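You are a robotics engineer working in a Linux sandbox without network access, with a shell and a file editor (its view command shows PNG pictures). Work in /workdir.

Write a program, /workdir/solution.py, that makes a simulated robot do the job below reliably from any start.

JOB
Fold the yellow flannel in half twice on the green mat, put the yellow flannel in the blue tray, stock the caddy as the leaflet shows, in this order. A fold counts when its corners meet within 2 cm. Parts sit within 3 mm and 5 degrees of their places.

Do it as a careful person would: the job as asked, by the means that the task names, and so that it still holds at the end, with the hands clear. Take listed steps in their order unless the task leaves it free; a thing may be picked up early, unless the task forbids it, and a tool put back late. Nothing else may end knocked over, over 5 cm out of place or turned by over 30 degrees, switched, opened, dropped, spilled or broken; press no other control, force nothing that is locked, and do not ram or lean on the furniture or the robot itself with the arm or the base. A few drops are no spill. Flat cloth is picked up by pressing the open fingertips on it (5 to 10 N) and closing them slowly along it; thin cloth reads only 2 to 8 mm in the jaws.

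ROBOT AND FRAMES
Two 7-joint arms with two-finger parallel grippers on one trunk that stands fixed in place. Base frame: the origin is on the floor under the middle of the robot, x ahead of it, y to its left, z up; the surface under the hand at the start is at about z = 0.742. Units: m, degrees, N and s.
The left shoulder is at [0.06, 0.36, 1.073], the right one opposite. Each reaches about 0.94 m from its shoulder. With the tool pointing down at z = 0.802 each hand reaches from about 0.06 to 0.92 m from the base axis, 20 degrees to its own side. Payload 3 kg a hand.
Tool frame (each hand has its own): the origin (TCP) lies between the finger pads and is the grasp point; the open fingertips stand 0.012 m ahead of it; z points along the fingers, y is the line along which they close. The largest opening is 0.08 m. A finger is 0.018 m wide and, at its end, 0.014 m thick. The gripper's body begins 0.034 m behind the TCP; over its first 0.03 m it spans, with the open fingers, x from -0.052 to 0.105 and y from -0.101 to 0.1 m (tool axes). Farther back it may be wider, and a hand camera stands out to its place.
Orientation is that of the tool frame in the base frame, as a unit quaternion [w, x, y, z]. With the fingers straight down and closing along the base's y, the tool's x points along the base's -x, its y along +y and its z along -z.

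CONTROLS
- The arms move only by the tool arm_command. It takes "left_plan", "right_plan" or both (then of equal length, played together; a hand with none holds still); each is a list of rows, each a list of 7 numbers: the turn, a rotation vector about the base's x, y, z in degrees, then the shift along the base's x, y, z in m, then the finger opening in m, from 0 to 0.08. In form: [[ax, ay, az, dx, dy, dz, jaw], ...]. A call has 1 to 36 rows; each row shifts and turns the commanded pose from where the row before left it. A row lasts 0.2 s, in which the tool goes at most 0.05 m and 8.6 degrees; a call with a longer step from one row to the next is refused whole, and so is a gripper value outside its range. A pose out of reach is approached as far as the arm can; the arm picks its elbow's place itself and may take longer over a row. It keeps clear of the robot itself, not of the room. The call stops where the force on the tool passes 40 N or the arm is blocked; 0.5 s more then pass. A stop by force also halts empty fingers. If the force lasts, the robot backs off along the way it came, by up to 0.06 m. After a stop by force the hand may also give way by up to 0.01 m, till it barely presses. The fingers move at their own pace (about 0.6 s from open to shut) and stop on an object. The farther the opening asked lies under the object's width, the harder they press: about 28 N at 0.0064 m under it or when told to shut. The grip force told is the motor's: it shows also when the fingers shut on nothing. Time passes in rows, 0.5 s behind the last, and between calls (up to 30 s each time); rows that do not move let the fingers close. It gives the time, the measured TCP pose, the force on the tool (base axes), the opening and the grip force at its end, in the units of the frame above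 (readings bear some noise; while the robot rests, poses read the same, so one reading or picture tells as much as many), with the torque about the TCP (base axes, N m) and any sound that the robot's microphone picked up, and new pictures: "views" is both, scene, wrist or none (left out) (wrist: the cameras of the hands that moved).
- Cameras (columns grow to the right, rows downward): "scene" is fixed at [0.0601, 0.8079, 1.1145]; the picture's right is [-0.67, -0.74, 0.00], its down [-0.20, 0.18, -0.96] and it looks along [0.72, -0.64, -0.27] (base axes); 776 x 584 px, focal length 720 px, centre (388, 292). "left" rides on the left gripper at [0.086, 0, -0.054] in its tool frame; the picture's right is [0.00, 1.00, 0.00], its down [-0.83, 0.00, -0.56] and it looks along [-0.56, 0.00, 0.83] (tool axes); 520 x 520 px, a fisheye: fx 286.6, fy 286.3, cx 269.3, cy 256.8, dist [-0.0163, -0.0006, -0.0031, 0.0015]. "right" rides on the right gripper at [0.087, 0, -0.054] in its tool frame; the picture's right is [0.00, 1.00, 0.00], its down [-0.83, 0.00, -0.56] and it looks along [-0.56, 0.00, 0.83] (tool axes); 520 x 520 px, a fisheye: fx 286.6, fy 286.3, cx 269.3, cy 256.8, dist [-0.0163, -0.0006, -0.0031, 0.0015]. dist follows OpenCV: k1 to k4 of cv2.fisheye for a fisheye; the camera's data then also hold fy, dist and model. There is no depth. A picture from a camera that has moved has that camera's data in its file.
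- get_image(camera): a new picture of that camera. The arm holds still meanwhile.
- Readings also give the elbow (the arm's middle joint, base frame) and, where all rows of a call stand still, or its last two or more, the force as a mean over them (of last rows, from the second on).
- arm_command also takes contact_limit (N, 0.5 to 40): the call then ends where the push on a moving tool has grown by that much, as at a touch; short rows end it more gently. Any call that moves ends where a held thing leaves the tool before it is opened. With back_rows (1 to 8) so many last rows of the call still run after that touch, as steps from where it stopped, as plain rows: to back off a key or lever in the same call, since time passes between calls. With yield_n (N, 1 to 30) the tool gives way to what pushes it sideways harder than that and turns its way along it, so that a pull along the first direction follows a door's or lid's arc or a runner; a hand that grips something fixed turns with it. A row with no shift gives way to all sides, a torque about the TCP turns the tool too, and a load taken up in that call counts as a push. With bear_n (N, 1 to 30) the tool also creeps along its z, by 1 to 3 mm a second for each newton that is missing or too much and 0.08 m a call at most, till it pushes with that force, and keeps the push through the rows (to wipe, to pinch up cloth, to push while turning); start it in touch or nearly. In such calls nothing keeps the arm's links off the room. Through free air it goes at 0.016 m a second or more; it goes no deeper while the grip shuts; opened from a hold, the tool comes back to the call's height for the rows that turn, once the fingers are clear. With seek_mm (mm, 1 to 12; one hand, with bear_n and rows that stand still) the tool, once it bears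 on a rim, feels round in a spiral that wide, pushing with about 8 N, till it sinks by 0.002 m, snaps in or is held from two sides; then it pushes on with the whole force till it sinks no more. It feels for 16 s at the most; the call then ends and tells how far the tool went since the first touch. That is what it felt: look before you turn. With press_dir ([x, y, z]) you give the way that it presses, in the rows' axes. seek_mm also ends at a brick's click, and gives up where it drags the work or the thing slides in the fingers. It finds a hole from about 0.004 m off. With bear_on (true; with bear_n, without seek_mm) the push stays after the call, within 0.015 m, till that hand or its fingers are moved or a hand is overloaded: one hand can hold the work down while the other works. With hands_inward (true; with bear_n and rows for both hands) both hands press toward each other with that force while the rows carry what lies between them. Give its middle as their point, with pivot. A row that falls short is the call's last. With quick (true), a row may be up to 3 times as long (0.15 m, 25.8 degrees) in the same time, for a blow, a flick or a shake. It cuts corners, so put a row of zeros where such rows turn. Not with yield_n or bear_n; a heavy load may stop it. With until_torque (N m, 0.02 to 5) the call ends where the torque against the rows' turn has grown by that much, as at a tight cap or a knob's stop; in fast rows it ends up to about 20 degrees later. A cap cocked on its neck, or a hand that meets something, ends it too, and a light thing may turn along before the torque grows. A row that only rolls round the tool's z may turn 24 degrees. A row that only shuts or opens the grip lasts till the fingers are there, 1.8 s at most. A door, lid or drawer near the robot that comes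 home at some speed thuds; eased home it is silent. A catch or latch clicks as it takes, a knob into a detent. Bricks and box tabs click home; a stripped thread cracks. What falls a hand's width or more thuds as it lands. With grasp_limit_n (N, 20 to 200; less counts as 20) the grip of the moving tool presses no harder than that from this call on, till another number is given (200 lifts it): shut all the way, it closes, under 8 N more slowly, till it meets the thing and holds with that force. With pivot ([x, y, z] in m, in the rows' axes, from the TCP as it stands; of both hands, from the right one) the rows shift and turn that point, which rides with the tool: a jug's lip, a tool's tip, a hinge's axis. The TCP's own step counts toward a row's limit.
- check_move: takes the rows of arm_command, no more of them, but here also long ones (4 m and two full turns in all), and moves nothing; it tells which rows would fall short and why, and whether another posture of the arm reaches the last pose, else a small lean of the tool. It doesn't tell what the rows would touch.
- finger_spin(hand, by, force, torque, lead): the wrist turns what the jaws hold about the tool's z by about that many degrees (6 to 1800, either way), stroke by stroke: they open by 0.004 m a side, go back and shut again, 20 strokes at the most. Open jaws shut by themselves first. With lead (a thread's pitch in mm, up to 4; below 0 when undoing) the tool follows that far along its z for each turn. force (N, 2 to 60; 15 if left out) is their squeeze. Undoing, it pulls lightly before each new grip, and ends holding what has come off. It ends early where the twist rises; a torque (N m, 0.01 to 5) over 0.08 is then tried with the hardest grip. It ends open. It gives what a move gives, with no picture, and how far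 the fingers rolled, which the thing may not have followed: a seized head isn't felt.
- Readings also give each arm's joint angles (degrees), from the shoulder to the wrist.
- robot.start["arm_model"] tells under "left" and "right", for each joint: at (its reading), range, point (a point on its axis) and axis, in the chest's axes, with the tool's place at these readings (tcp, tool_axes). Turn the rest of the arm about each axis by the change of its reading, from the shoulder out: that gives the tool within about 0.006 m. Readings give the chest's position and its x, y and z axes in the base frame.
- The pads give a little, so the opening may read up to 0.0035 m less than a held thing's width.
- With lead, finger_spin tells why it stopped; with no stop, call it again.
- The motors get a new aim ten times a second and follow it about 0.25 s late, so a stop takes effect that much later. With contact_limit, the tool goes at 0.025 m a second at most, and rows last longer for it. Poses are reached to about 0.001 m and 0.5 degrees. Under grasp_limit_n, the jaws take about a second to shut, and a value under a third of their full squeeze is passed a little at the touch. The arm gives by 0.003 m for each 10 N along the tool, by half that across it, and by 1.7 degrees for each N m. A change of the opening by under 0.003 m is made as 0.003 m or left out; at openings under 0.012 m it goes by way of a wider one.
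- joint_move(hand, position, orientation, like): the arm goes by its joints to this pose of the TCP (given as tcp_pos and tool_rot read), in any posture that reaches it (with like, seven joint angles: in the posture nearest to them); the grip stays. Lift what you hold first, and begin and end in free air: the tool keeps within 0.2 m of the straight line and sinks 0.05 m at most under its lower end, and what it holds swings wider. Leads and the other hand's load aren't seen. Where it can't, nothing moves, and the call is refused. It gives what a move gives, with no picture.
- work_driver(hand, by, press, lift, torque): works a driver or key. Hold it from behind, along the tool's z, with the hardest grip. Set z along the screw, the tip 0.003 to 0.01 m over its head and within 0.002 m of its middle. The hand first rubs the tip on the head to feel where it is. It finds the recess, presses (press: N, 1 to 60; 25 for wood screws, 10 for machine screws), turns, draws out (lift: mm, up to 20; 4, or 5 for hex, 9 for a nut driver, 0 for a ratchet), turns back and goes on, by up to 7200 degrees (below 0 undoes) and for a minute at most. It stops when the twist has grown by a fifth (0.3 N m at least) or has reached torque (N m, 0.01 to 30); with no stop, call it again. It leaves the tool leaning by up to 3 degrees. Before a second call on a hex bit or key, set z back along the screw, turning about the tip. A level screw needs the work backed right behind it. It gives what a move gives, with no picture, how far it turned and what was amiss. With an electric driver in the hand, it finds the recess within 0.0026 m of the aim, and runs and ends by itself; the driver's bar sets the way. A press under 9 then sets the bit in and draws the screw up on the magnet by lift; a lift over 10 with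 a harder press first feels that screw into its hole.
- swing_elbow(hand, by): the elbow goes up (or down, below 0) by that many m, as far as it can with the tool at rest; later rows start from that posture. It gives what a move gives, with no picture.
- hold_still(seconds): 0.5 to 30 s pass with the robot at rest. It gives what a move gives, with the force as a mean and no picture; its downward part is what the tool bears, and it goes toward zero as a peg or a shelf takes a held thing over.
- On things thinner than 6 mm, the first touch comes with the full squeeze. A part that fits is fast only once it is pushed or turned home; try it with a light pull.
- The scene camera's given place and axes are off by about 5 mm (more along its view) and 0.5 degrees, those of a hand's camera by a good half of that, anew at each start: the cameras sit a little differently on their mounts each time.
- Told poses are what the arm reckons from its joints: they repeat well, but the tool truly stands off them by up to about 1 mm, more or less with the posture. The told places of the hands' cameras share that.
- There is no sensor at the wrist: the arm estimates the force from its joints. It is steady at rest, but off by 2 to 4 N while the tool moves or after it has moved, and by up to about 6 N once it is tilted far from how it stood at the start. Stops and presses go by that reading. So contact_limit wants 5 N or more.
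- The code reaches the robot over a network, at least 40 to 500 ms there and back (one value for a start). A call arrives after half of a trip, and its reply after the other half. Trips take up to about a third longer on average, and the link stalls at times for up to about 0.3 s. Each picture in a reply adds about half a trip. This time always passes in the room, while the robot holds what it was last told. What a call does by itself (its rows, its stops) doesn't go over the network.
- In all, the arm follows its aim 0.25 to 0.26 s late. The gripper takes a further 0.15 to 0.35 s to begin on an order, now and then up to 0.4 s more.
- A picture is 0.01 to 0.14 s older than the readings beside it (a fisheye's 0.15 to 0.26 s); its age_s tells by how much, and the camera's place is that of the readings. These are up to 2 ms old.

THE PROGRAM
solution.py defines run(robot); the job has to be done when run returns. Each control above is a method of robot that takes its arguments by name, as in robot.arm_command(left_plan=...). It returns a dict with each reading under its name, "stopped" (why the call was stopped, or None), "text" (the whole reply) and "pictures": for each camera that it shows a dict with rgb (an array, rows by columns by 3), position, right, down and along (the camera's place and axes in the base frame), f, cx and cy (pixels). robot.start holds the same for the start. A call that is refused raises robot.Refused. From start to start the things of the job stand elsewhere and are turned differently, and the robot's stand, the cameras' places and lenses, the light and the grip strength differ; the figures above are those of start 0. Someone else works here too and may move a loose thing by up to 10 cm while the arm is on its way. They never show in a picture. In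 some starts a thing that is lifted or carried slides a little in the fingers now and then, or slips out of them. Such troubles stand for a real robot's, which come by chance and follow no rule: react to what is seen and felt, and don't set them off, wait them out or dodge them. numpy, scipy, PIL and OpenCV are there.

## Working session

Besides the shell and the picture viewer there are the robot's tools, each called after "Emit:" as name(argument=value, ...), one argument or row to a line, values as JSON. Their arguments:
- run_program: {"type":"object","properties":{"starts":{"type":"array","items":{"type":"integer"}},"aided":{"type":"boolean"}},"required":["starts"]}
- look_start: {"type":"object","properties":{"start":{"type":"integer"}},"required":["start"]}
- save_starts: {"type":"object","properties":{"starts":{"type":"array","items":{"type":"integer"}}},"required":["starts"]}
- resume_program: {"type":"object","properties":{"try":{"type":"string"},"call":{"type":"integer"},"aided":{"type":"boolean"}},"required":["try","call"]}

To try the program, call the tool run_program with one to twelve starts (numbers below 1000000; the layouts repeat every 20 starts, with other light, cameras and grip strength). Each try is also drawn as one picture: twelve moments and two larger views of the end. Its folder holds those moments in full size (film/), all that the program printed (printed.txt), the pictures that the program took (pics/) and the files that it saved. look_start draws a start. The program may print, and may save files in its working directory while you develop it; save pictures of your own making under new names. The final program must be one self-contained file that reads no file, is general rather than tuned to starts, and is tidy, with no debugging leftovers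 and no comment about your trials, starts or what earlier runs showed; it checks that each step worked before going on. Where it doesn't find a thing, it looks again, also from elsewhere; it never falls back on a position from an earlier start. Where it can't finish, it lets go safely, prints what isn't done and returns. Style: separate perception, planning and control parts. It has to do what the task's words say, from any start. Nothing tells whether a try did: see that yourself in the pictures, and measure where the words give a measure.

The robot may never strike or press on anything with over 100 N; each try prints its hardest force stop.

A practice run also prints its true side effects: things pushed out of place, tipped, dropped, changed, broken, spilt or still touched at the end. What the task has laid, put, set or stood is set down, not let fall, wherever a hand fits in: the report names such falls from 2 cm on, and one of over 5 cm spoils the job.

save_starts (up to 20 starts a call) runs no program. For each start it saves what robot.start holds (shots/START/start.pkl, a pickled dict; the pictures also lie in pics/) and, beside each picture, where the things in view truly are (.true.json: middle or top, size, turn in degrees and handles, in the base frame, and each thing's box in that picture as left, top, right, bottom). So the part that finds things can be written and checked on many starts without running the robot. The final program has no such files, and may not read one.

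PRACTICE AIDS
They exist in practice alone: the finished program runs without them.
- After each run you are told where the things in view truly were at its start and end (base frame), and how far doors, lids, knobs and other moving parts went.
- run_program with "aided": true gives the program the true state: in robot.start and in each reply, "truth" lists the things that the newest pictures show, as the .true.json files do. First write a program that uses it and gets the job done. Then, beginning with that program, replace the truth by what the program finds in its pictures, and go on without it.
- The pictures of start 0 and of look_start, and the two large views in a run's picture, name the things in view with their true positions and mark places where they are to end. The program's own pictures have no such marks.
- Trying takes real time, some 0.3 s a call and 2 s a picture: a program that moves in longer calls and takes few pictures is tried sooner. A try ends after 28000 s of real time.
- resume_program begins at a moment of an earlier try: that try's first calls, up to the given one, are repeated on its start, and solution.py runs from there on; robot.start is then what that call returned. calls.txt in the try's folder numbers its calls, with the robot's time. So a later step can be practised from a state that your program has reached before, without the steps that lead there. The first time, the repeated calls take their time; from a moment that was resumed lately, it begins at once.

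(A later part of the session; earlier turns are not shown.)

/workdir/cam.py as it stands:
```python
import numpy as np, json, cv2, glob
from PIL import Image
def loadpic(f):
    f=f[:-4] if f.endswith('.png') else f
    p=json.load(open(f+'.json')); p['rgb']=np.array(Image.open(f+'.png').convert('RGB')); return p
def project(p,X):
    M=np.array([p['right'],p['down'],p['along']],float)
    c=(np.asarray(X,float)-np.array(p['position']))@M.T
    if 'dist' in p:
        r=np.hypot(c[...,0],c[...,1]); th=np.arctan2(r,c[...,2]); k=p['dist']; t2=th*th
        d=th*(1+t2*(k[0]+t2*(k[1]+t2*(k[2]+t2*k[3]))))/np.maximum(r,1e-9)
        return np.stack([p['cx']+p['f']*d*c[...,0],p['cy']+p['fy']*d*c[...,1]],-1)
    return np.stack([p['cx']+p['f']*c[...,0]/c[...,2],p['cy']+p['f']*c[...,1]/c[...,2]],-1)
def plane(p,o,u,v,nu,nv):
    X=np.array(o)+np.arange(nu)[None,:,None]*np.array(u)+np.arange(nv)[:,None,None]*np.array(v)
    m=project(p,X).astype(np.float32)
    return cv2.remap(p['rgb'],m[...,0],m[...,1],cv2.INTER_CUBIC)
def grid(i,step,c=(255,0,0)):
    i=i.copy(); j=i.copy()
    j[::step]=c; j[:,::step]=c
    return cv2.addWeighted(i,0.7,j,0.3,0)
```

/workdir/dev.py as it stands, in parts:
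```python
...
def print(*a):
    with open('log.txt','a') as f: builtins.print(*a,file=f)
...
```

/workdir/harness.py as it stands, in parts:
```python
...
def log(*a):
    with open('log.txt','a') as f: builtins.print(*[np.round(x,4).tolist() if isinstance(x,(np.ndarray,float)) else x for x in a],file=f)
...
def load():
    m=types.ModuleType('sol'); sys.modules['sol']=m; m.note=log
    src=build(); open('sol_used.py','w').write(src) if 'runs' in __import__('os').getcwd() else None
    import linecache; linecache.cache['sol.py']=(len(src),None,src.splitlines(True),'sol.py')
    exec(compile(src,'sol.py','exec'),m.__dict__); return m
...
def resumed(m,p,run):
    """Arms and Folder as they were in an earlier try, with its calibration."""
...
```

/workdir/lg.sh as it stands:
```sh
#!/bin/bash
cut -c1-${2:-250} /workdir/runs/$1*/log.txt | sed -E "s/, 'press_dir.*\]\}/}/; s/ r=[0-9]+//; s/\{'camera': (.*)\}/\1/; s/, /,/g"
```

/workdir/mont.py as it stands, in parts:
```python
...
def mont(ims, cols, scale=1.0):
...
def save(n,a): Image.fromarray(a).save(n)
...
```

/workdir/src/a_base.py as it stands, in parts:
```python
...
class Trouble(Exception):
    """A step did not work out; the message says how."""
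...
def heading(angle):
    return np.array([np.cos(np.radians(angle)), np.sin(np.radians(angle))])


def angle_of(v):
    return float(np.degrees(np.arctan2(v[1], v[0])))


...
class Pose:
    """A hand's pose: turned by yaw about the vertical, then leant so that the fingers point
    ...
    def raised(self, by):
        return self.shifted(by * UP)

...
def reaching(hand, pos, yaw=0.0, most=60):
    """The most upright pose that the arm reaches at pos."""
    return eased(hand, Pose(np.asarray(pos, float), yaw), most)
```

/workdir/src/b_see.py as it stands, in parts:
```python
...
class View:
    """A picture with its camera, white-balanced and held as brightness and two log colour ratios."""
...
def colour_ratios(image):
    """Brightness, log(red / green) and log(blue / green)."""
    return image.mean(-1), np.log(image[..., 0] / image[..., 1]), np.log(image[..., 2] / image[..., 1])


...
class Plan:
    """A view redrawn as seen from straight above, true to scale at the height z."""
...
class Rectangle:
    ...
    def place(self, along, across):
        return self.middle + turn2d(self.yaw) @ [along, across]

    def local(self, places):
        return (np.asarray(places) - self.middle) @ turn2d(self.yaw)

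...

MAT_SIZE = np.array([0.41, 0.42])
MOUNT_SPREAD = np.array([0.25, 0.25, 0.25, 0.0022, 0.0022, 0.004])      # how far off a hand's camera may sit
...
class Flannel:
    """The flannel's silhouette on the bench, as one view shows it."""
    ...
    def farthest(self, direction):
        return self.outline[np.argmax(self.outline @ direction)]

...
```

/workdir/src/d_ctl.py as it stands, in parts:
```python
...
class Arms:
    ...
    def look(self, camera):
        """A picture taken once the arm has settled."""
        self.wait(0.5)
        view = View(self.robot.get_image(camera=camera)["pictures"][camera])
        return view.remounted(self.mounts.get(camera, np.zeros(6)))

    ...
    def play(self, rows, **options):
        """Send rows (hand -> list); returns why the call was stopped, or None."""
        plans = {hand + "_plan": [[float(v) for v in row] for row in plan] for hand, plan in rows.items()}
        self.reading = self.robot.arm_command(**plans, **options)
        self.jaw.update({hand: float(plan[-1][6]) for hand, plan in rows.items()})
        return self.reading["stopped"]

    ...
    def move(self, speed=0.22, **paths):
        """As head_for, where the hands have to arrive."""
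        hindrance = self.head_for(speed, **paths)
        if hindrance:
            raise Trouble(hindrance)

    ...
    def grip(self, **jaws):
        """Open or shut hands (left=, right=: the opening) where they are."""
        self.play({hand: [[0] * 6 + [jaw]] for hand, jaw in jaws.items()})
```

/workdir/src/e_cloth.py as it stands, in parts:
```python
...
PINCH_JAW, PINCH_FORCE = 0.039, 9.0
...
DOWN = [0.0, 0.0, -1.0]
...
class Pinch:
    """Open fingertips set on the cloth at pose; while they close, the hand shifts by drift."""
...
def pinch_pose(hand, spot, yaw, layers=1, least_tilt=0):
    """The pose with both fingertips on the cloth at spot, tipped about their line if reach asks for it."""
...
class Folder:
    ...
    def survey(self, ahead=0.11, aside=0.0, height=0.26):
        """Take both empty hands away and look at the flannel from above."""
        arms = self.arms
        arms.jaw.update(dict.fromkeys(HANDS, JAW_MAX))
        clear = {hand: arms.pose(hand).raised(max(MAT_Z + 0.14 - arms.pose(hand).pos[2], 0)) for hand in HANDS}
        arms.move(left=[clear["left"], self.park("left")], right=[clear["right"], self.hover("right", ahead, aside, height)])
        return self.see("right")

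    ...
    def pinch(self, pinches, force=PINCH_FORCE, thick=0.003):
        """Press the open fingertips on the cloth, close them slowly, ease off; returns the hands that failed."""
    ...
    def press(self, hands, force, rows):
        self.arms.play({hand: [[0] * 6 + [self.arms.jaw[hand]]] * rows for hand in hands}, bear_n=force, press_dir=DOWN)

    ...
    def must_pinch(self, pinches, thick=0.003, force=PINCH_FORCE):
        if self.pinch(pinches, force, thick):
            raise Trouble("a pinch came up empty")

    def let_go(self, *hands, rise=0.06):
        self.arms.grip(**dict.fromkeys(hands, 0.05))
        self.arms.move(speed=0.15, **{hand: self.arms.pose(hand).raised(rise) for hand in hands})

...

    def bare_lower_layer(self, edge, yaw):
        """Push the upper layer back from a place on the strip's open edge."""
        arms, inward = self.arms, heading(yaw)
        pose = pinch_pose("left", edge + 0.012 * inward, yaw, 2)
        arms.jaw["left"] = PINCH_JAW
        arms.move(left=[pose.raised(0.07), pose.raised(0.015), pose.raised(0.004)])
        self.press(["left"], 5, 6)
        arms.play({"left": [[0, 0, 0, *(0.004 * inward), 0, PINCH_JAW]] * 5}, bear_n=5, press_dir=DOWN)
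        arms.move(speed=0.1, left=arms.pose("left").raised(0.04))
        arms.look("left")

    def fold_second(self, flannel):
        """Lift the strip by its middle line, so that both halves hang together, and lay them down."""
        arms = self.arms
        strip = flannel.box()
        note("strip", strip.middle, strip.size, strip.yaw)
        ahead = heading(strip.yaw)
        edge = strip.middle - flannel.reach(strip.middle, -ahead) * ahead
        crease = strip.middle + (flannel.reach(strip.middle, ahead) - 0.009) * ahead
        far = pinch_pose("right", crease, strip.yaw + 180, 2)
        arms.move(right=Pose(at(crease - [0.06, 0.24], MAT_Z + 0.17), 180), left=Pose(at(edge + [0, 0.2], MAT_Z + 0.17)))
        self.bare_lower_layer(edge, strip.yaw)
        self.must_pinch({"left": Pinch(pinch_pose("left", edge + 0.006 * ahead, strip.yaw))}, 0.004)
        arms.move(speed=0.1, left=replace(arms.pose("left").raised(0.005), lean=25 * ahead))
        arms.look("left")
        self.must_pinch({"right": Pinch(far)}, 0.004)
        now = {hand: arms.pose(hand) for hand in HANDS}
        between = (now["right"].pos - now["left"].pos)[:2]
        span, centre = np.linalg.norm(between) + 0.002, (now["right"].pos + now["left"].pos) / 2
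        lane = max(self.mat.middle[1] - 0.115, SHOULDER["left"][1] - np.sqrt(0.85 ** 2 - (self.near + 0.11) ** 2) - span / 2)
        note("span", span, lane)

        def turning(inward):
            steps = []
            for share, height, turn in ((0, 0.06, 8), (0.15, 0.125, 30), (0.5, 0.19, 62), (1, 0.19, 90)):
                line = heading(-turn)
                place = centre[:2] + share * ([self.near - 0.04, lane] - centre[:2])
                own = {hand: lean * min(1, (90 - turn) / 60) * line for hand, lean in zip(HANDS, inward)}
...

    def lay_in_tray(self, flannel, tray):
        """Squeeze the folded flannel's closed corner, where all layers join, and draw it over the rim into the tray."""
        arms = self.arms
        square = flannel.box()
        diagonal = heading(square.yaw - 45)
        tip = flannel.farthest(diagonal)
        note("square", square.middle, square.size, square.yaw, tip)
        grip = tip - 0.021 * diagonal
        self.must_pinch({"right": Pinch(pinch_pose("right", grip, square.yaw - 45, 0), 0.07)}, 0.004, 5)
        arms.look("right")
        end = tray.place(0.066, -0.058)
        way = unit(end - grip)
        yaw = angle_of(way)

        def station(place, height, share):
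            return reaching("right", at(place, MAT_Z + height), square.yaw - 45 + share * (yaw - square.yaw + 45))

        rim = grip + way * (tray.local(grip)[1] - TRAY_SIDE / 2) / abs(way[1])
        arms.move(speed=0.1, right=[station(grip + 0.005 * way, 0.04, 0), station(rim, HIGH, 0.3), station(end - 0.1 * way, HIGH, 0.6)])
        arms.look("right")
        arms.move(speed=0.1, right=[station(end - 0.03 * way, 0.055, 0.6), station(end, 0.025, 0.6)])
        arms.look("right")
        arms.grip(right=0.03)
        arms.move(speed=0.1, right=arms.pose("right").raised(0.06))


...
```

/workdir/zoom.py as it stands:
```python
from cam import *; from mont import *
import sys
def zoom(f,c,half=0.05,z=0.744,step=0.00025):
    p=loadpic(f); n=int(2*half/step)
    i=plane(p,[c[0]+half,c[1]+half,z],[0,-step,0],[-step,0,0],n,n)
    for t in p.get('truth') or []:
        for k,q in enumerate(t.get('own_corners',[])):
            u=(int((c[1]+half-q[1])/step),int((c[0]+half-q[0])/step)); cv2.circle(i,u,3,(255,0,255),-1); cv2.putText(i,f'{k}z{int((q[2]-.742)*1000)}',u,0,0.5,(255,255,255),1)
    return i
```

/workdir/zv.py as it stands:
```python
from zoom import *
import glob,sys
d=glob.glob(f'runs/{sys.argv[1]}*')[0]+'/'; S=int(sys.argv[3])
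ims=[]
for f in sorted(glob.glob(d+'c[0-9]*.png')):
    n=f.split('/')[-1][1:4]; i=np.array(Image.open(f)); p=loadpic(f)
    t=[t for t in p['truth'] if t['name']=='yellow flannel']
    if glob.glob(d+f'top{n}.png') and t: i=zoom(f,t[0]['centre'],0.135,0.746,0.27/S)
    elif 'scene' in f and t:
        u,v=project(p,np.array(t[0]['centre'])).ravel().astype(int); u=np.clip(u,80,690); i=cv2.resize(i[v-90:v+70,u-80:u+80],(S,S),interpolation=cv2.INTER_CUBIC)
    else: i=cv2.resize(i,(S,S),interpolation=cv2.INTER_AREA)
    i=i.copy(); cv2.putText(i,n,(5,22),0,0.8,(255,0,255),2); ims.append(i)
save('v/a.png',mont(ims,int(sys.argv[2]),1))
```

```bash
cd /workdir; ./lg.sh 053 190 | grep -vE 'wait|^share' | tail -n +6; python3 zv.py 053 4 340
```

```text
[6] survey>see>look t= 'right'  [[0.586,-0.168,0.743],[0.588,-0.158,0.747],[0.583,-0.154,0.743],[0.582,-0.166,0.744]] 0.27
[7] pinch>move>head_for t=215.7   r:[0.7179,-0.2975,0.763] F[0.8,1.4,0.7] w0.0395 g0.1
[8] must_pinch>pinch>press t=217.5 {'bear_n': 9.0}  r:[0.7186,-0.2974,0.758] F[-1.3,-0.4,10.2] w0.0385 g0.0
[9] must_pinch>pinch>level t=219.1 {'bear_n': 9.0}  r:[0.7188,-0.2975,0.7575] F[-2.5,-2.4,10.1] w0.0385 g0.1
[10] must_pinch>pinch>level t=220.7 {'bear_n': 9.0}  r:[0.7193,-0.2974,0.757] F[-1.5,-0.6,8.8] w0.0387 g0.4
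[11] must_pinch>pinch t=222.9 {'bear_n': 9.0}  r:[0.72,-0.2957,0.7579] F[-0.7,1.9,8.9] w0.0034 g9.3
[12] must_pinch>pinch t=224.9   r:[0.7181,-0.2966,0.7661] F[0.2,1.6,-1.9] w0.0029 g7.3
[14] look t= 'right'  [[0.586,-0.168,0.743],[0.596,-0.169,0.748],[0.585,-0.161,0.746],[0.583,-0.166,0.744]] 0.25
[15] move>head_for t=229.4   r:[0.6667,-0.2457,1.0017] F[1.5,1.5,-1.8] w0.0026 g7.0
[16] move>head_for t=232.4   l:[0.6193,0.0004,0.9501] F[-0.4,2.9,-0.2] w0.0798 g0.1
[18] look t= 'right'  [[0.649,-0.242,0.796],[0.63,-0.224,0.822],[0.621,-0.278,0.803],[0.637,-0.259,0.782]] 0.14
[20] look t= 'left'  [[0.649,-0.242,0.796],[0.63,-0.224,0.822],[0.62,-0.279,0.803],[0.637,-0.259,0.782]] 0.13
[22] look t= 'scene'  [[0.649,-0.243,0.796],[0.63,-0.224,0.822],[0.62,-0.279,0.803],[0.637,-0.259,0.782]] 0.14
[23] move>head_for t=239.9   l:[0.5221,0.2054,1.0027] F[0.1,1.0,0.4] w0.0798 g0.1
[24] move>head_for t=241.6   r:[0.643,-0.375,1.0023] F[0.9,2.0,-0.1] w0.0026 g7.3
[25] move>head_for t=244.2   r:[0.7129,-0.4457,0.8672] F[-1.5,1.8,0.1] w0.0026 g7.6
[27] look t= 'right'  [[0.623,-0.395,0.745],[0.602,-0.354,0.762],[0.61,-0.424,0.741],[0.62,-0.419,0.768]] 0.19
[28] move>head_for t=247.8   r:[0.7905,-0.5222,0.7721] F[-0.7,0.7,0.0] w0.0026 g6.5
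[30] look t= 'right'  [[0.667,-0.451,0.745],[0.659,-0.413,0.754],[0.606,-0.469,0.768],[0.661,-0.482,0.749]] 0.23
[31] grip t=250.5   r:[0.7902,-0.5221,0.7719] F[-0.7,1.8,0.2] w0.0247 g0.1
[32] move>head_for t=251.9   r:[0.7899,-0.522,0.8314] F[0.8,2.0,-0.3] w0.0247 g0.1
[33] move>head_for t=253.7   r:[0.7284,-0.46,0.9003] F[0.3,-0.1,-0.5] w0.0798 g0.0
[35] look t= 'right'  [[0.667,-0.451,0.745],[0.658,-0.412,0.748],[0.605,-0.465,0.768],[0.661,-0.482,0.745]] 0.24
```

View /workdir/v/a.png

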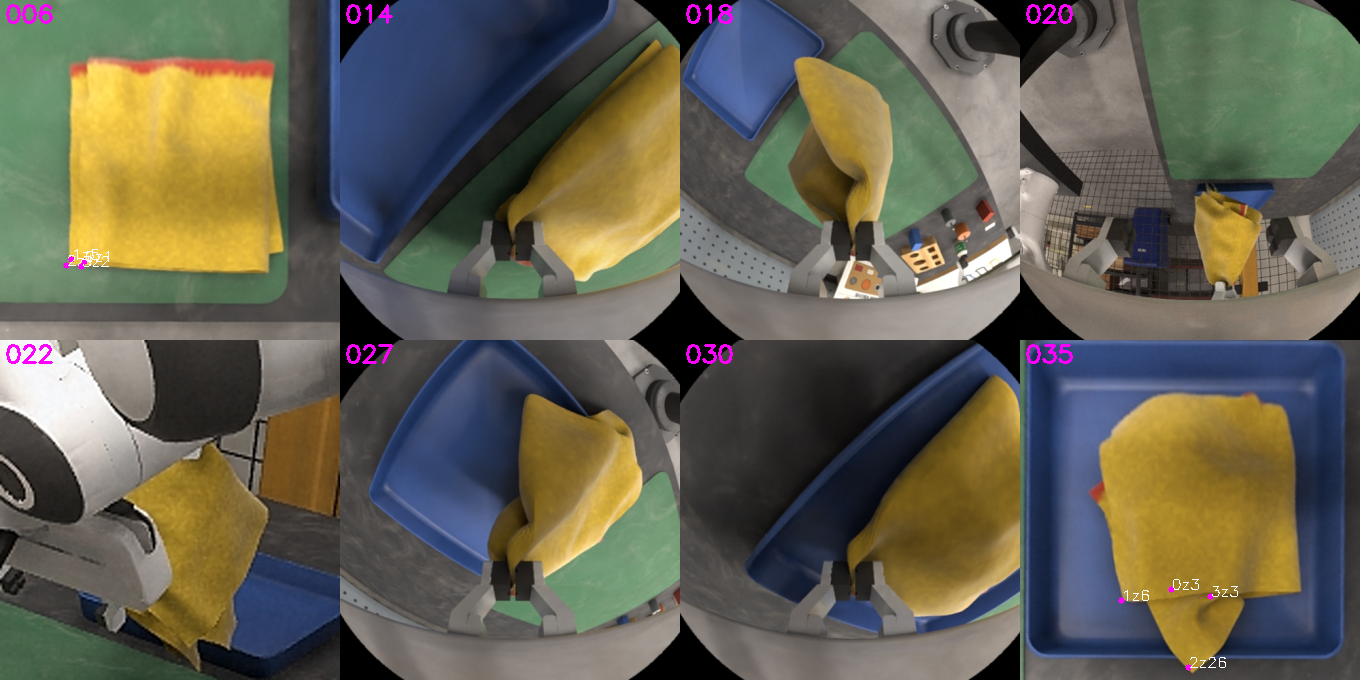

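```bash
cd /workdir; python3 zv.py 052 3 460
```

```text
(no output)
```

View /workdir/v/a.png

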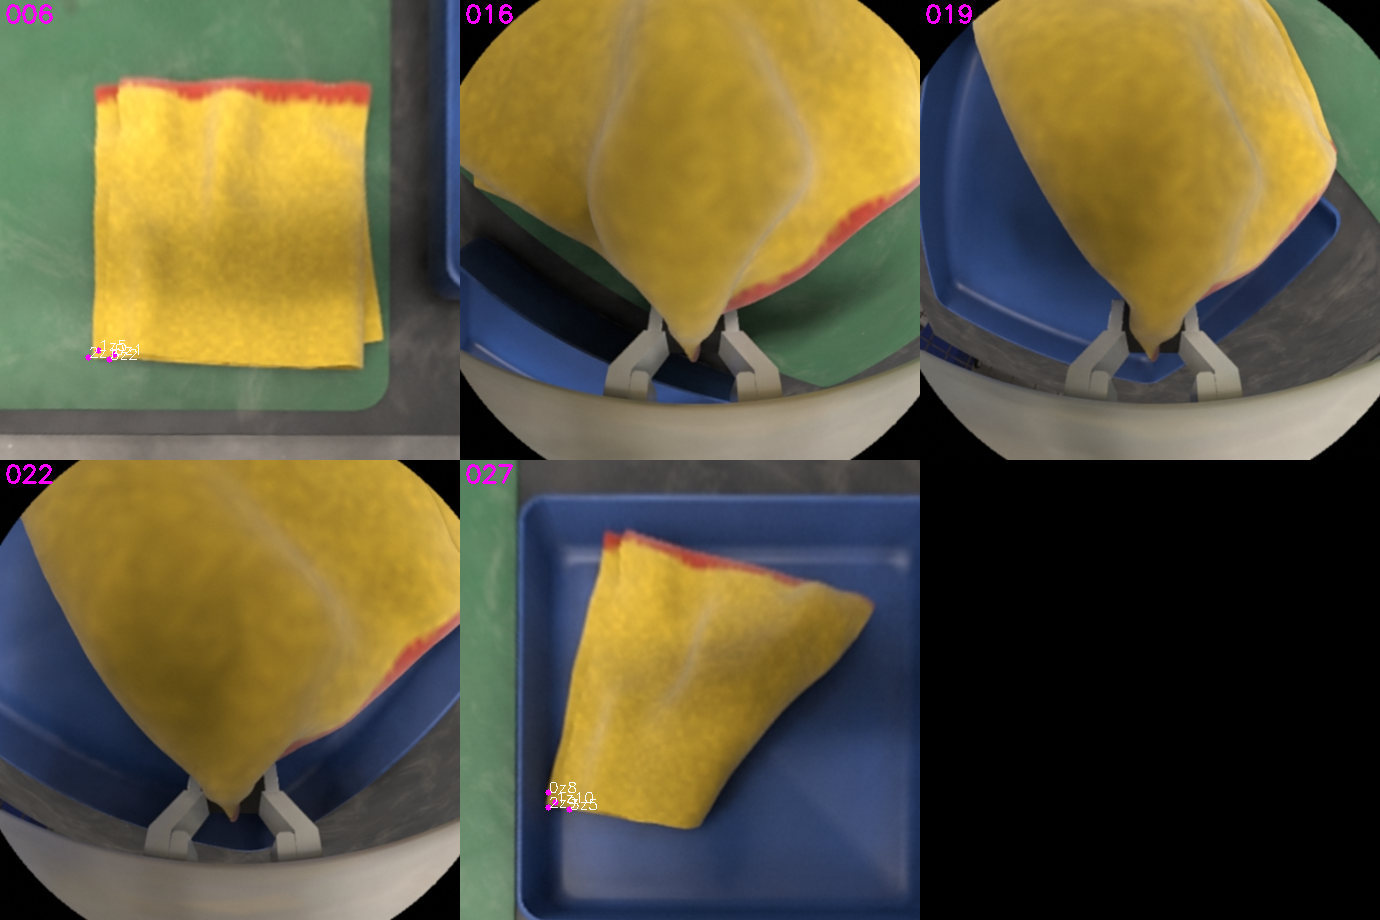

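```bash
cd /workdir; python3 - <<'E'
import re
s=open('src/e_cloth.py').read()
a=s.index('    def lay_in_tray'); 
s=s[:a]+'''    def squeeze_corner(self, tip, outward):
        """Take the folded flannel's closed corner, where all layers join, between the right hand's fingers."""
        arms = self.arms
        pose = pinch_pose("right", tip - 0.017 * outward, angle_of(outward), 0)
        arms.jaw["right"] = 0.064
        arms.move(right=[pose.raised(0.07), pose.raised(0.015), pose.raised(0.003)])
        self.press(["right"], 5, 5)
        arms.play({"right": [[0, 0, 0, 0, 0, 0.0005, 0.064]] * 2})
        arms.play({"right": [[0] * 6 + [jaw] for jaw in (0.05, 0.04, 0.03, 0.02, 0.011, 0, 0)]})
        arms.move(speed=0.05, right=arms.pose("right").raised(0.008))

    def lay_in_tray(self, flannel, tray):
        """Draw the folded flannel, closed corner first, over the rim into the tray."""
        arms = self.arms
        square = flannel.box()
        diagonal = heading(square.yaw - 45)
        tip = flannel.farthest(diagonal)
        note("square", square.middle, square.size, square.yaw, tip)
        self.squeeze_corner(tip, diagonal)

        def station(along, across, height, yaw):
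            return reaching("right", at(tray.place(along, across), MAT_Z + height), yaw)

        x, y = tray.local(tip)
        arms.move(speed=0.1, right=[station(-0.025, y - 0.05, 0.02, -75), station(-0.025, 0.17, 0.025, -90)])
        arms.look("right")
        arms.move(speed=0.1, right=[station(-0.02, 0.135, 0.052, -90), station(-0.01, 0.05, 0.052, -90)])
        arms.look("right")
        arms.move(speed=0.1, right=[station(0.0, -0.01, 0.05, -85)])
        arms.look("right")
        arms.move(speed=0.1, right=[station(0.035, -0.06, 0.045, -65), station(0.066, -0.072, 0.035, -50)])
        arms.look("right")
        arms.move(speed=0.1, right=[station(0.062, -0.066, 0.022, -50)])
        arms.grip(right=0.03)
        arms.move(speed=0.1, right=arms.pose("right").raised(0.06))


'''
s=s.replace('lane = max(self.mat.middle[1] - 0.115,','lane = max(self.mat.middle[1] + 0.03,')
open('src/e_cloth.py','w').write(s)
E
cat > solution.py <<'E'
import sys; sys.path.insert(0,'/workdir')
import harness, numpy as np, os, re
from harness import log
def f(m,p):
    A,F=harness.resumed(m,p,'049_start16')
    aside=F.fold_second(F.survey(0.1,0,0.2)); log('STAGE second')
    fl=F.survey(0.08,aside,0.16)
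    tray=m.Rectangle(np.array([0.728,-0.46]),np.array([0.225,0.225]),0)
    F.lay_in_tray(fl,tray); log('STAGE tray')
    A.jaw['right']=0.08; A.move(right=m.Pose(m.at(tray.middle,0.9))); m.Flannel(A.look('right'),tray.middle)
def run(robot): harness.run(robot,f)
E
```

```text
(no output)
```

Emit:
resume_program(
  try="049_start16",
  call=76,
  aided=true,
)

```text
start 16: the program ran to its end; ended at 245 s after 59 calls; force stops 0; side effects: none; picture: runs/054_start16/film.png
truly, at the start (base frame, m): yellow flannel middle [0.71, -0.179, 0.763], its own corners [[0.667, -0.08, 0.743], [0.755, -0.17, 0.743], [0.656, -0.277, 0.743], [0.766, -0.172, 0.773]], 20% lying open; green mat top [0.758, -0.12, 0.742], turned -90.0 degrees; tray top [0.728, -0.46, 0.744], turned -90.0 degrees; polishing caddy middle [0.844, 0.282, 0.756], turned -105.0 degrees; polish bottle middle [0.718, 0.316, 0.783], turned -35.0 degrees; large felt bob middle [0.679, 0.244, 0.771], turned -51.0 degrees; small felt bob middle [0.682, 0.125, 0.773], turned 137.0 degrees; compound bar middle [0.593, 0.26, 0.767], turned -9.0 degrees; compound bar middle [0.585, 0.2, 0.767], turned 28.0 degrees; compound bar middle [0.796, 0.129, 0.767], turned -141.0 degrees; blue tray middle [0.728, -0.46, 0.755], turned -90.0 degrees
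truly, at the end (base frame, m): yellow flannel middle [0.746, -0.455, 0.755], its own corners [[0.795, -0.351, 0.772], [0.78, -0.355, 0.761], [0.626, -0.422, 0.75], [0.656, -0.384, 0.748]], 28% lying open; green mat top [0.758, -0.12, 0.742], turned -90.0 degrees; tray top [0.728, -0.46, 0.744], turned -90.0 degrees; polishing caddy middle [0.844, 0.282, 0.756], turned -105.0 degrees; polish bottle middle [0.718, 0.316, 0.783], turned -35.0 degrees; large felt bob middle [0.679, 0.244, 0.771], turned -51.0 degrees; small felt bob middle [0.682, 0.125, 0.773], turned 137.0 degrees; compound bar middle [0.593, 0.26, 0.767], turned -9.0 degrees; compound bar middle [0.585, 0.2, 0.767], turned 28.0 degrees; compound bar middle [0.796, 0.129, 0.767], turned -141.0 degrees; blue tray middle [0.728, -0.46, 0.755], turned -90.0 degrees
```

```bash
cd /workdir; ./lg.sh 054 170 | grep -vE 'wait|^share' | tail -n 42; python3 zv.py 054 4 340
```

```text
[13] fold_second>must_pinch>pinch t=179.3 {'bear_n': 9.0}  l:[0.58,-0.1529,0.7557] F[2.1,1.3,8.8] w0.0018 g11.7
[14] fold_second>must_pinch>pinch t=181.3   l:[0.5784,-0.1525,0.7646] F[0.2,0.8,0.8] w0.0018 g11.5
[15] fold_second>move>head_for t=182.9   l:[0.5781,-0.1525,0.7687] F[-2.2,-0.1,1.2] w0.0018 g11.3
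[17] fold_second>look t= 'left'  [[0.571,-0.015,0.743],[0.577,-0.304,0.745],[0.578,-0.315,0.743],[0.58,0.004,0.743]] 0.5
[18] pinch>move>head_for t=186.8   r:[0.7222,-0.153,0.7625] F[0.9,1.7,0.1] w0.0387 g0.0
[19] must_pinch>pinch>press t=188.7 {'bear_n': 9.0}  r:[0.7227,-0.1533,0.7569] F[-3.7,0.7,8.9] w0.0387 g0.1
[20] fold_second>must_pinch>pinch t=190.9 {'bear_n': 9.0}  r:[0.7232,-0.1535,0.7569] F[0.1,0.6,9.0] w0.0023 g9.3
[21] fold_second>must_pinch>pinch t=192.9   r:[0.7223,-0.1537,0.7643] F[-1.0,1.2,-1.7] w0.0021 g8.8
span 0.1459 -0.089
[22] fold_second>first_possible>possible t=  
check every row is in reach
[23] fold_second>move>head_for t=194.0   l:[0.5769,-0.1432,0.8019] F[-1.4,-0.9,0.7] w0.0018 g11.6 r:[0.7222,-0.1634,0.8026] F[-0.3,1.4,-0.3] w0.0021 g9.5
[25] fold_second>look t= 'left'  [[0.588,-0.021,0.744],[0.575,-0.286,0.745],[0.585,-0.312,0.743],[0.595,-0.003,0.743]] 0.45
[26] fold_second>move>head_for t=198.8   l:[0.5126,-0.0162,0.9323] F[-0.6,0.1,0.7] w0.0018 g11.5 r:[0.5126,-0.1621,0.9323] F[0.5,-0.4,-0.1] w0.0021 g8.9
[28] fold_second>look t= 'scene'  [[0.518,-0.02,0.775],[0.52,-0.037,0.773],[0.536,-0.256,0.74],[0.582,-0.129,0.743]] 0.17
[29] carry>move>head_for t=203.9   l:[0.7219,-0.016,0.7704] F[-1.1,1.0,-0.4] w0.0018 g11.0 r:[0.7222,-0.1611,0.7706] F[-1.0,1.3,0.8] w0.0021 g8.6
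[31] fold_second>look t= 'left'  [[0.578,-0.02,0.743],[0.575,-0.025,0.744],[0.516,-0.169,0.736],[0.592,-0.126,0.743]] 0.31
[32] fold_second>wipe_off>grip t=206.6   l:[0.722,-0.0157,0.7705] F[-1.0,1.2,-0.6] w0.0198 g0.0 r:[0.7221,-0.1612,0.7708] F[-0.6,1.6,0.2] w0.0203 g0.2
[33] wipe_off>move>head_for t=208.7   l:[0.7625,-0.0157,0.821] F[-0.6,0.9,0.1] w0.0198 g0.1 r:[0.7623,-0.1619,0.8205] F[1.0,1.4,-1.1] w0.0203 g0.1
STAGE second
[34] survey>move>head_for t=212.1   l:[0.5228,0.2061,1.0024] F[0.3,1.1,0.5] w0.0801 g0.0 r:[0.6329,-0.0886,0.9025] F[0.8,0.2,0.9] w0.0801 g0.0
[36] survey>see>look t= 'right'  [[0.578,-0.02,0.743],[0.575,-0.024,0.744],[0.515,-0.17,0.733],[0.592,-0.126,0.743]] 0.32
square [0.6295,-0.1255] [0.2215,0.2153] 0.5202 [0.7375,-0.1679]
[37] squeeze_corner>move>head_for t=216.3   r:[0.7259,-0.1551,0.7578] F[0.4,0.9,1.5] w0.064 g0.1
[38] lay_in_tray>squeeze_corner>press t=217.9 {'bear_n': 5}  r:[0.7256,-0.155,0.7569] F[0.4,2.2,4.4] w0.064 g0.0
[39] lay_in_tray>squeeze_corner t=219.1   r:[0.7258,-0.1549,0.7569] F[0.2,1.0,4.2] w0.064 g0.0
[40] lay_in_tray>squeeze_corner t=222.9   r:[0.7253,-0.1554,0.757] F[-0.5,0.9,4.3] w0.0042 g20.7
[41] squeeze_corner>move>head_for t=223.7   r:[0.7246,-0.1556,0.763] F[1.1,1.6,-0.1] w0.0042 g20.7
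[42] lay_in_tray>move>head_for t=225.9   r:[0.7036,-0.2895,0.768] F[0.8,0.8,-1.7] w0.0034 g34.0
[44] lay_in_tray>look t= 'right'  [[0.716,-0.09,0.743],[0.712,-0.101,0.745],[0.564,-0.16,0.744],[0.598,-0.151,0.743]] 0.29
[45] lay_in_tray>move>head_for t=229.6   r:[0.7182,-0.4103,0.7939] F[1.6,1.9,1.2] w0.0034 g34.0
[47] lay_in_tray>look t= 'right'  [[0.783,-0.226,0.744],[0.771,-0.236,0.746],[0.61,-0.252,0.744],[0.634,-0.242,0.745]] 0.25
[48] lay_in_tray>move>head_for t=232.5   r:[0.7284,-0.4707,0.7923] F[0.1,0.6,1.8] w0.0034 g34.4
[50] lay_in_tray>look t= 'right'  [[0.813,-0.297,0.743],[0.79,-0.306,0.75],[0.631,-0.299,0.778],[0.674,-0.296,0.743]] 0.24
[51] lay_in_tray>move>head_for t=236.0   r:[0.794,-0.5327,0.7763] F[-0.9,0.5,-0.8] w0.0034 g33.9
[53] lay_in_tray>look t= 'right'  [[0.795,-0.351,0.771],[0.781,-0.356,0.76],[0.628,-0.428,0.751],[0.658,-0.386,0.748]] 0.26
[54] lay_in_tray>move>head_for t=238.2   r:[0.7905,-0.5262,0.7645] F[-0.9,-0.1,0.1] w0.0034 g33.8
[55] lay_in_tray>grip t=239.6   r:[0.7904,-0.5263,0.7645] F[-0.9,0.1,0.0] w0.0294 g0.0
[56] lay_in_tray>move>head_for t=241.2   r:[0.7903,-0.5256,0.8237] F[1.5,2.1,-0.9] w0.0294 g0.0
STAGE tray
[57] move>head_for t=243.5   r:[0.7279,-0.4598,0.9005] F[-1.2,1.2,0.5] w0.0798 g0.2
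[59] look t= 'right'  [[0.795,-0.351,0.772],[0.78,-0.355,0.761],[0.626,-0.422,0.75],[0.656,-0.384,0.748]] 0.28
```

View /workdir/v/a.png

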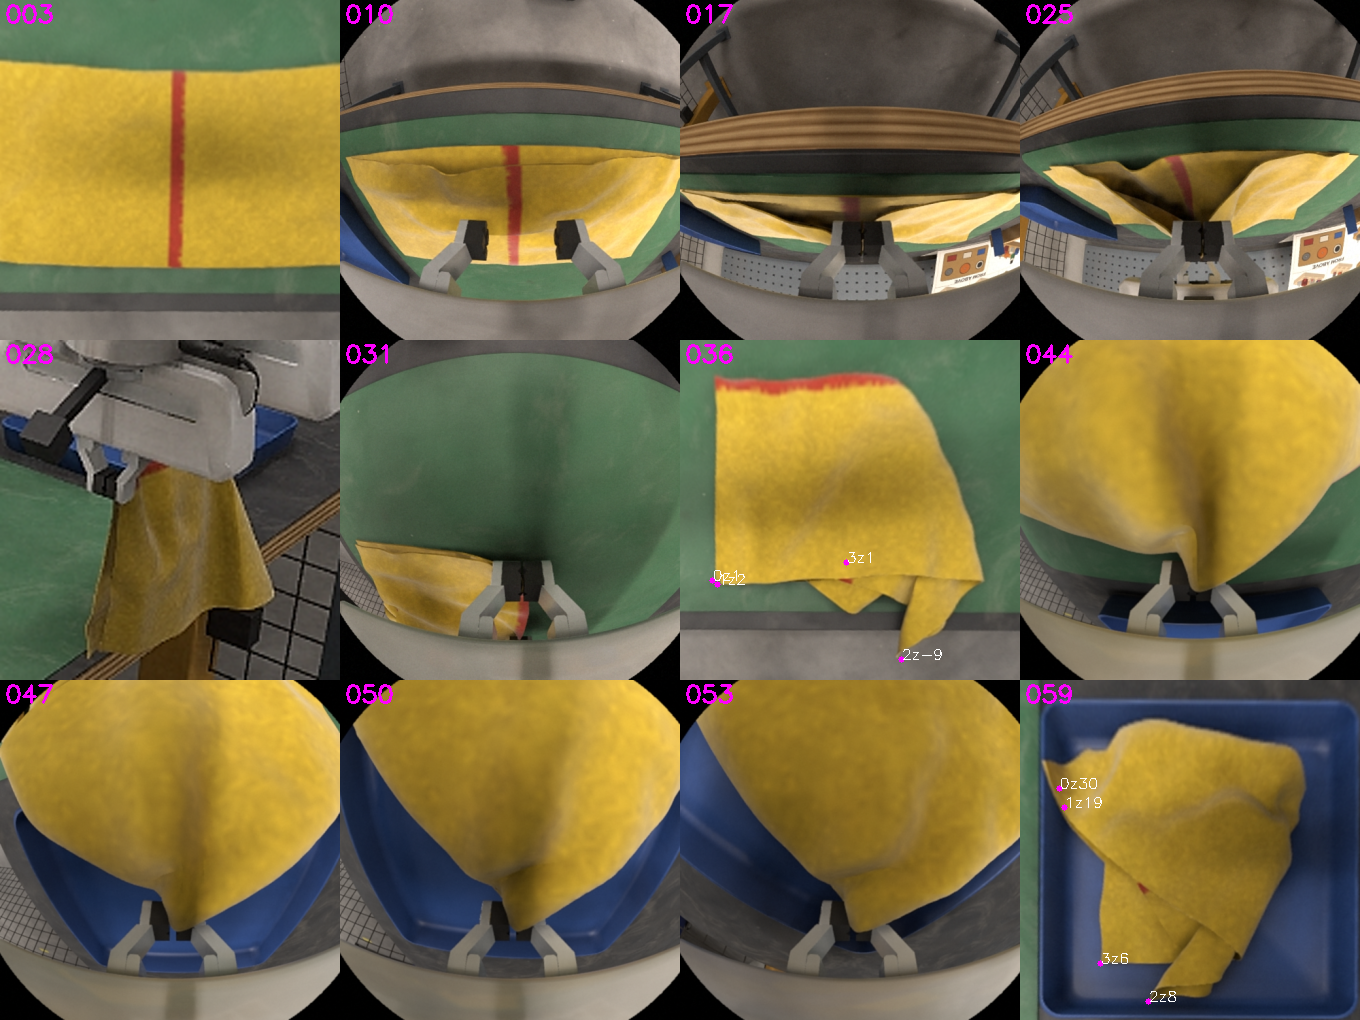

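```bash
cd /workdir; ./lg.sh 054 170 | grep -vE 'wait|^share' | head -n 14; ./lg.sh 051 170 | grep -vE 'wait|^share' | head -n 16; cat zoom.py; python3 - <<'E'
from zoom import *
import glob
ims=[]
for r in ('051','054'):
    f=sorted(glob.glob(f'runs/{r}*/c0*_left.png'))[0]; print(f)
    i=zoom(f,[0.595,-0.153,0.744],0.05,0.744,0.0002).copy()
    for k in range(-4,5):
        cv2.line(i,(0,250-k*50),(15,250-k*50),(255,0,255),1); cv2.putText(i,f'{0.595+k*0.01:.3f}',(18,254-k*50),0,0.4,(255,0,255),1)
    ims.append(i)
save('v/a.png',mont(ims,2,1))
E
```

```text
[1] survey>move>head_for t=156.8   l:[0.5227,0.2064,1.0017] F[1.2,1.1,0.2] w0.0796 g0.1 r:[0.6521,-0.1536,0.9415] F[0.4,1.0,-0.2] w0.0801 g0.1
[3] survey>see>look t= 'right'  [[0.58,0.004,0.745],[0.576,-0.311,0.744],[0.578,-0.315,0.743],[0.58,0.004,0.743]] 0.5
strip [0.6554,-0.1533] [0.1662,0.3221] -0.3848
[4] fold_second>move>head_for t=164.6   l:[0.572,0.0484,0.9121] F[-0.9,0.2,-0.3] w0.0796 g0.0 r:[0.6639,-0.3931,0.9117] F[-0.7,0.5,1.7] w0.0801 g0.1
[5] bare_lower_layer>move>head_for t=166.8   l:[0.5847,-0.1522,0.7624] F[0.0,1.2,1.1] w0.0395 g0.1
[6] fold_second>bare_lower_layer>press t=169.1 {'bear_n': 5}  l:[0.5849,-0.1522,0.7567] F[-0.1,0.9,2.4] w0.0385 g0.1
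[7] fold_second>bare_lower_layer t=170.7 {'bear_n': 5}  l:[0.6044,-0.1526,0.7563] F[-2.3,0.3,4.2] w0.0385 g0.0
[8] bare_lower_layer>move>head_for t=171.9   l:[0.6048,-0.1525,0.7931] F[-0.2,0.1,-0.4] w0.0385 g0.1
[10] fold_second>bare_lower_layer>look t= 'left'  [[0.579,-0.001,0.745],[0.577,-0.303,0.745],[0.578,-0.315,0.743],[0.58,0.004,0.743]] 0.5
[11] pinch>move>head_for t=174.8   l:[0.5782,-0.1524,0.7605] F[-0.1,1.0,1.6] w0.0385 g0.1
[12] must_pinch>pinch>press t=176.6 {'bear_n': 9.0}  l:[0.5783,-0.1526,0.7559] F[-2.4,3.0,8.5] w0.0387 g0.9
[13] fold_second>must_pinch>pinch t=179.3 {'bear_n': 9.0}  l:[0.58,-0.1529,0.7557] F[2.1,1.3,8.8] w0.0018 g11.7
[14] fold_second>must_pinch>pinch t=181.3   l:[0.5784,-0.1525,0.7646] F[0.2,0.8,0.8] w0.0018 g11.5
[15] fold_second>move>head_for t=182.9   l:[0.5781,-0.1525,0.7687] F[-2.2,-0.1,1.2] w0.0018 g11.3
[2] see>look t= 'right'  [[0.58,0.004,0.745],[0.576,-0.311,0.744],[0.578,-0.315,0.743],[0.58,0.004,0.743]] 0.5
strip [0.6554,-0.1533] [0.166,0.3221] -0.3793
[3] fold_second>move>head_for t=163.5   l:[0.5711,0.0482,0.9127] F[-1.0,0.8,0.1] w0.0796 g0.1 r:[0.6639,-0.3929,0.9126] F[0.2,2.2,0.0] w0.0801 g0.1
[4] bare_lower_layer>move>head_for t=165.7   l:[0.5841,-0.1526,0.7626] F[-0.1,0.7,1.3] w0.0395 g0.0
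[5] fold_second>bare_lower_layer>press t=168.0 {'bear_n': 5}  l:[0.5846,-0.1525,0.7571] F[-0.4,0.3,2.7] w0.0382 g0.1
[6] fold_second>bare_lower_layer t=169.6 {'bear_n': 5}  l:[0.604,-0.1526,0.7563] F[-3.0,0.4,4.7] w0.0385 g0.0
[7] bare_lower_layer>move>head_for t=170.8   l:[0.6045,-0.1518,0.7947] F[0.8,0.9,-0.4] w0.0385 g0.0
[9] fold_second>bare_lower_layer>look t= 'left'  [[0.58,-0.001,0.745],[0.578,-0.304,0.745],[0.578,-0.315,0.743],[0.58,0.004,0.743]] 0.51
[10] pinch>move>head_for t=173.8   l:[0.5786,-0.1535,0.7595] F[0.3,0.5,1.4] w0.0385 g0.0
[11] must_pinch>pinch>press t=175.6 {'bear_n': 9.0}  l:[0.5788,-0.1536,0.7552] F[-2.6,3.2,9.0] w0.0385 g0.4
[12] fold_second>must_pinch>pinch t=177.8 {'bear_n': 9.0}  l:[0.5797,-0.1537,0.7552] F[2.4,-0.2,8.0] w0.0026 g9.0
[13] fold_second>must_pinch>pinch t=179.8   l:[0.5784,-0.153,0.7638] F[-0.2,0.5,0.1] w0.0026 g9.3
[14] fold_second>move>head_for t=181.4   l:[0.5782,-0.1527,0.7687] F[-1.6,-0.8,1.8] w0.0026 g9.1
[16] fold_second>look t= 'left'  [[0.572,-0.011,0.745],[0.567,-0.29,0.745],[0.566,-0.296,0.743],[0.57,-0.011,0.743]] 0.47
[17] pinch>move>head_for t=185.2   r:[0.7228,-0.1535,0.762] F[-0.4,1.4,2.5] w0.0393 g0.1
[18] must_pinch>pinch>press t=187.1 {'bear_n': 9.0}  r:[0.7239,-0.154,0.7568] F[-3.5,-1.1,9.0] w0.0393 g0.1
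from cam import *; from mont import *
import sys
def zoom(f,c,half=0.05,z=0.744,step=0.00025):
    p=loadpic(f); n=int(2*half/step)
    i=plane(p,[c[0]+half,c[1]+half,z],[0,-step,0],[-step,0,0],n,n)
    for t in p.get('truth') or []:
        for k,q in enumerate(t.get('own_corners',[])):
            u=(int((c[1]+half-q[1])/step),int((c[0]+half-q[0])/step)); cv2.circle(i,u,3,(255,0,255),-1); cv2.putText(i,f'{k}z{int((q[2]-.742)*1000)}',u,0,0.5,(255,255,255),1)
    return i
runs/051_start16/c009_left.png
runs/054_start16/c010_left.png
```

View /workdir/v/a.png

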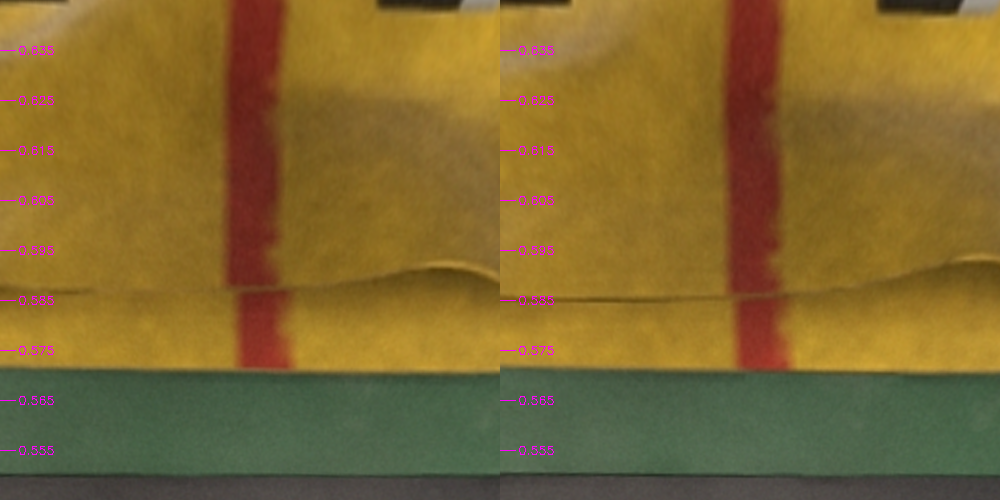

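```bash
cd /workdir; python3 - <<'E'
s=open('src/e_cloth.py').read()
a=s.index('    def bare_lower_layer'); b=s.index('    def fold_second')
s=s[:a]+'''    def take_lower_layer(self, edge, yaw):
        """With the left hand, push the upper layer back from a place on the strip's open edge and pinch the lower one."""
        arms, inward = self.arms, heading(yaw)
        for start, push in ((0.012, 0.028), (0.022, 0.025), (0.02, 0.03)):
            pose = pinch_pose("left", edge + start * inward, yaw, 2)
            arms.jaw["left"] = PINCH_JAW
            arms.move(left=[pose.raised(0.07), pose.raised(0.015), pose.raised(0.003)])
            self.press(["left"], 5, 6)
            arms.play({"left": [[0, 0, 0, *(push / 6 * inward), 0, PINCH_JAW]] * 6}, bear_n=5, press_dir=DOWN)
            arms.move(speed=0.1, left=arms.pose("left").raised(0.04))
            arms.look("left")
            if not self.pinch({"left": Pinch(pinch_pose("left", edge + 0.005 * inward, yaw))}, thick=0.003):
                arms.move(speed=0.1, left=replace(arms.pose("left").raised(0.005), lean=25 * inward))
                if mat_shows(arms.look("left"), edge + 0.005 * inward):
                    return
                arms.move(speed=0.1, left=Pose(at(edge + 0.015 * inward, MAT_Z + 0.022), yaw))
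            self.let_go("left")
        raise Trouble("the left hand gets no hold of the strip's lower layer")

'''+s[b:]
a=s.index('        self.bare_lower_layer(edge, strip.yaw)'); b=s.index('        self.must_pinch({"right": Pinch(far)}')
s=s[:a]+'        self.take_lower_layer(edge, strip.yaw)\n'+s[b:]
open('src/e_cloth.py','w').write(s)
s=open('src/b_see.py').read()
s=s.replace('''MAT_SIZE = np.array''','''def mat_shows(view, place):
    """Whether the mat, in light or shade, is what the view shows at a place."""
    _, red, _ = colour_ratios(Plan(view, place - 0.003, place + 0.003, MAT_Z).image)
    note("mat shows", np.median(red))
    return np.median(red) < -0.05


MAT_SIZE = np.array''',1)
open('src/b_see.py','w').write(s)
E
python3 - <<'E'
import harness,glob
from zoom import *
m=harness.load(); m.note=print
ims=[]
for f in ('runs/051_start16/c016_left.png','runs/054_start16/c017_left.png'):
    v=m.View(loadpic(f))
    for x in (0.572,0.576,0.58,0.585,0.59): print(x,end=' '); m.mat_shows(v,np.array([x,-0.153]))
    ims.append(cv2.resize(np.array(Image.open(f))[200:420,150:390],None,fx=2.5,fy=2.5))
save('v/b.png',mont(ims,2,1))
E
```

```text
0.572 mat shows -0.20702438
0.576 mat shows -0.14539087
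0.58 mat shows -0.04519608
0.585 mat shows 0.010432407
0.59 mat shows 0.03545744
0.572 mat shows 0.09495694
0.576 mat shows 0.36798137
0.58 mat shows 0.44852337
0.585 mat shows 0.45318466
0.59 mat shows 0.47568214
```

Emit:
resume_program(
  try="049_start16",
  call=76,
  aided=true,
)

```text
start 16: the program ran to its end; ended at 258 s after 59 calls; force stops 0; side effects: none; picture: runs/055_start16/film.png
truly, at the start (base frame, m): yellow flannel middle [0.71, -0.179, 0.763], its own corners [[0.667, -0.08, 0.743], [0.755, -0.17, 0.743], [0.656, -0.277, 0.743], [0.766, -0.172, 0.773]], 20% lying open; green mat top [0.758, -0.12, 0.742], turned -90.0 degrees; tray top [0.728, -0.46, 0.744], turned -90.0 degrees; polishing caddy middle [0.844, 0.282, 0.756], turned -105.0 degrees; polish bottle middle [0.718, 0.316, 0.783], turned -35.0 degrees; large felt bob middle [0.679, 0.244, 0.771], turned -51.0 degrees; small felt bob middle [0.682, 0.125, 0.773], turned 137.0 degrees; compound bar middle [0.593, 0.26, 0.767], turned -9.0 degrees; compound bar middle [0.585, 0.2, 0.767], turned 28.0 degrees; compound bar middle [0.796, 0.129, 0.767], turned -141.0 degrees; blue tray middle [0.728, -0.46, 0.755], turned -90.0 degrees
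truly, at the end (base frame, m): yellow flannel middle [0.745, -0.453, 0.75], its own corners [[0.695, -0.358, 0.745], [0.677, -0.39, 0.751], [0.679, -0.363, 0.747], [0.68, -0.364, 0.746]], 25% lying open; green mat top [0.758, -0.12, 0.742], turned -90.0 degrees; tray top [0.728, -0.46, 0.744], turned -90.0 degrees; polishing caddy middle [0.844, 0.282, 0.756], turned -105.0 degrees; polish bottle middle [0.718, 0.316, 0.783], turned -35.0 degrees; large felt bob middle [0.679, 0.244, 0.771], turned -51.0 degrees; small felt bob middle [0.682, 0.125, 0.773], turned 137.0 degrees; compound bar middle [0.593, 0.26, 0.767], turned -9.0 degrees; compound bar middle [0.585, 0.2, 0.767], turned 28.0 degrees; compound bar middle [0.796, 0.129, 0.767], turned -141.0 degrees; blue tray middle [0.728, -0.46, 0.755], turned -90.0 degrees
```

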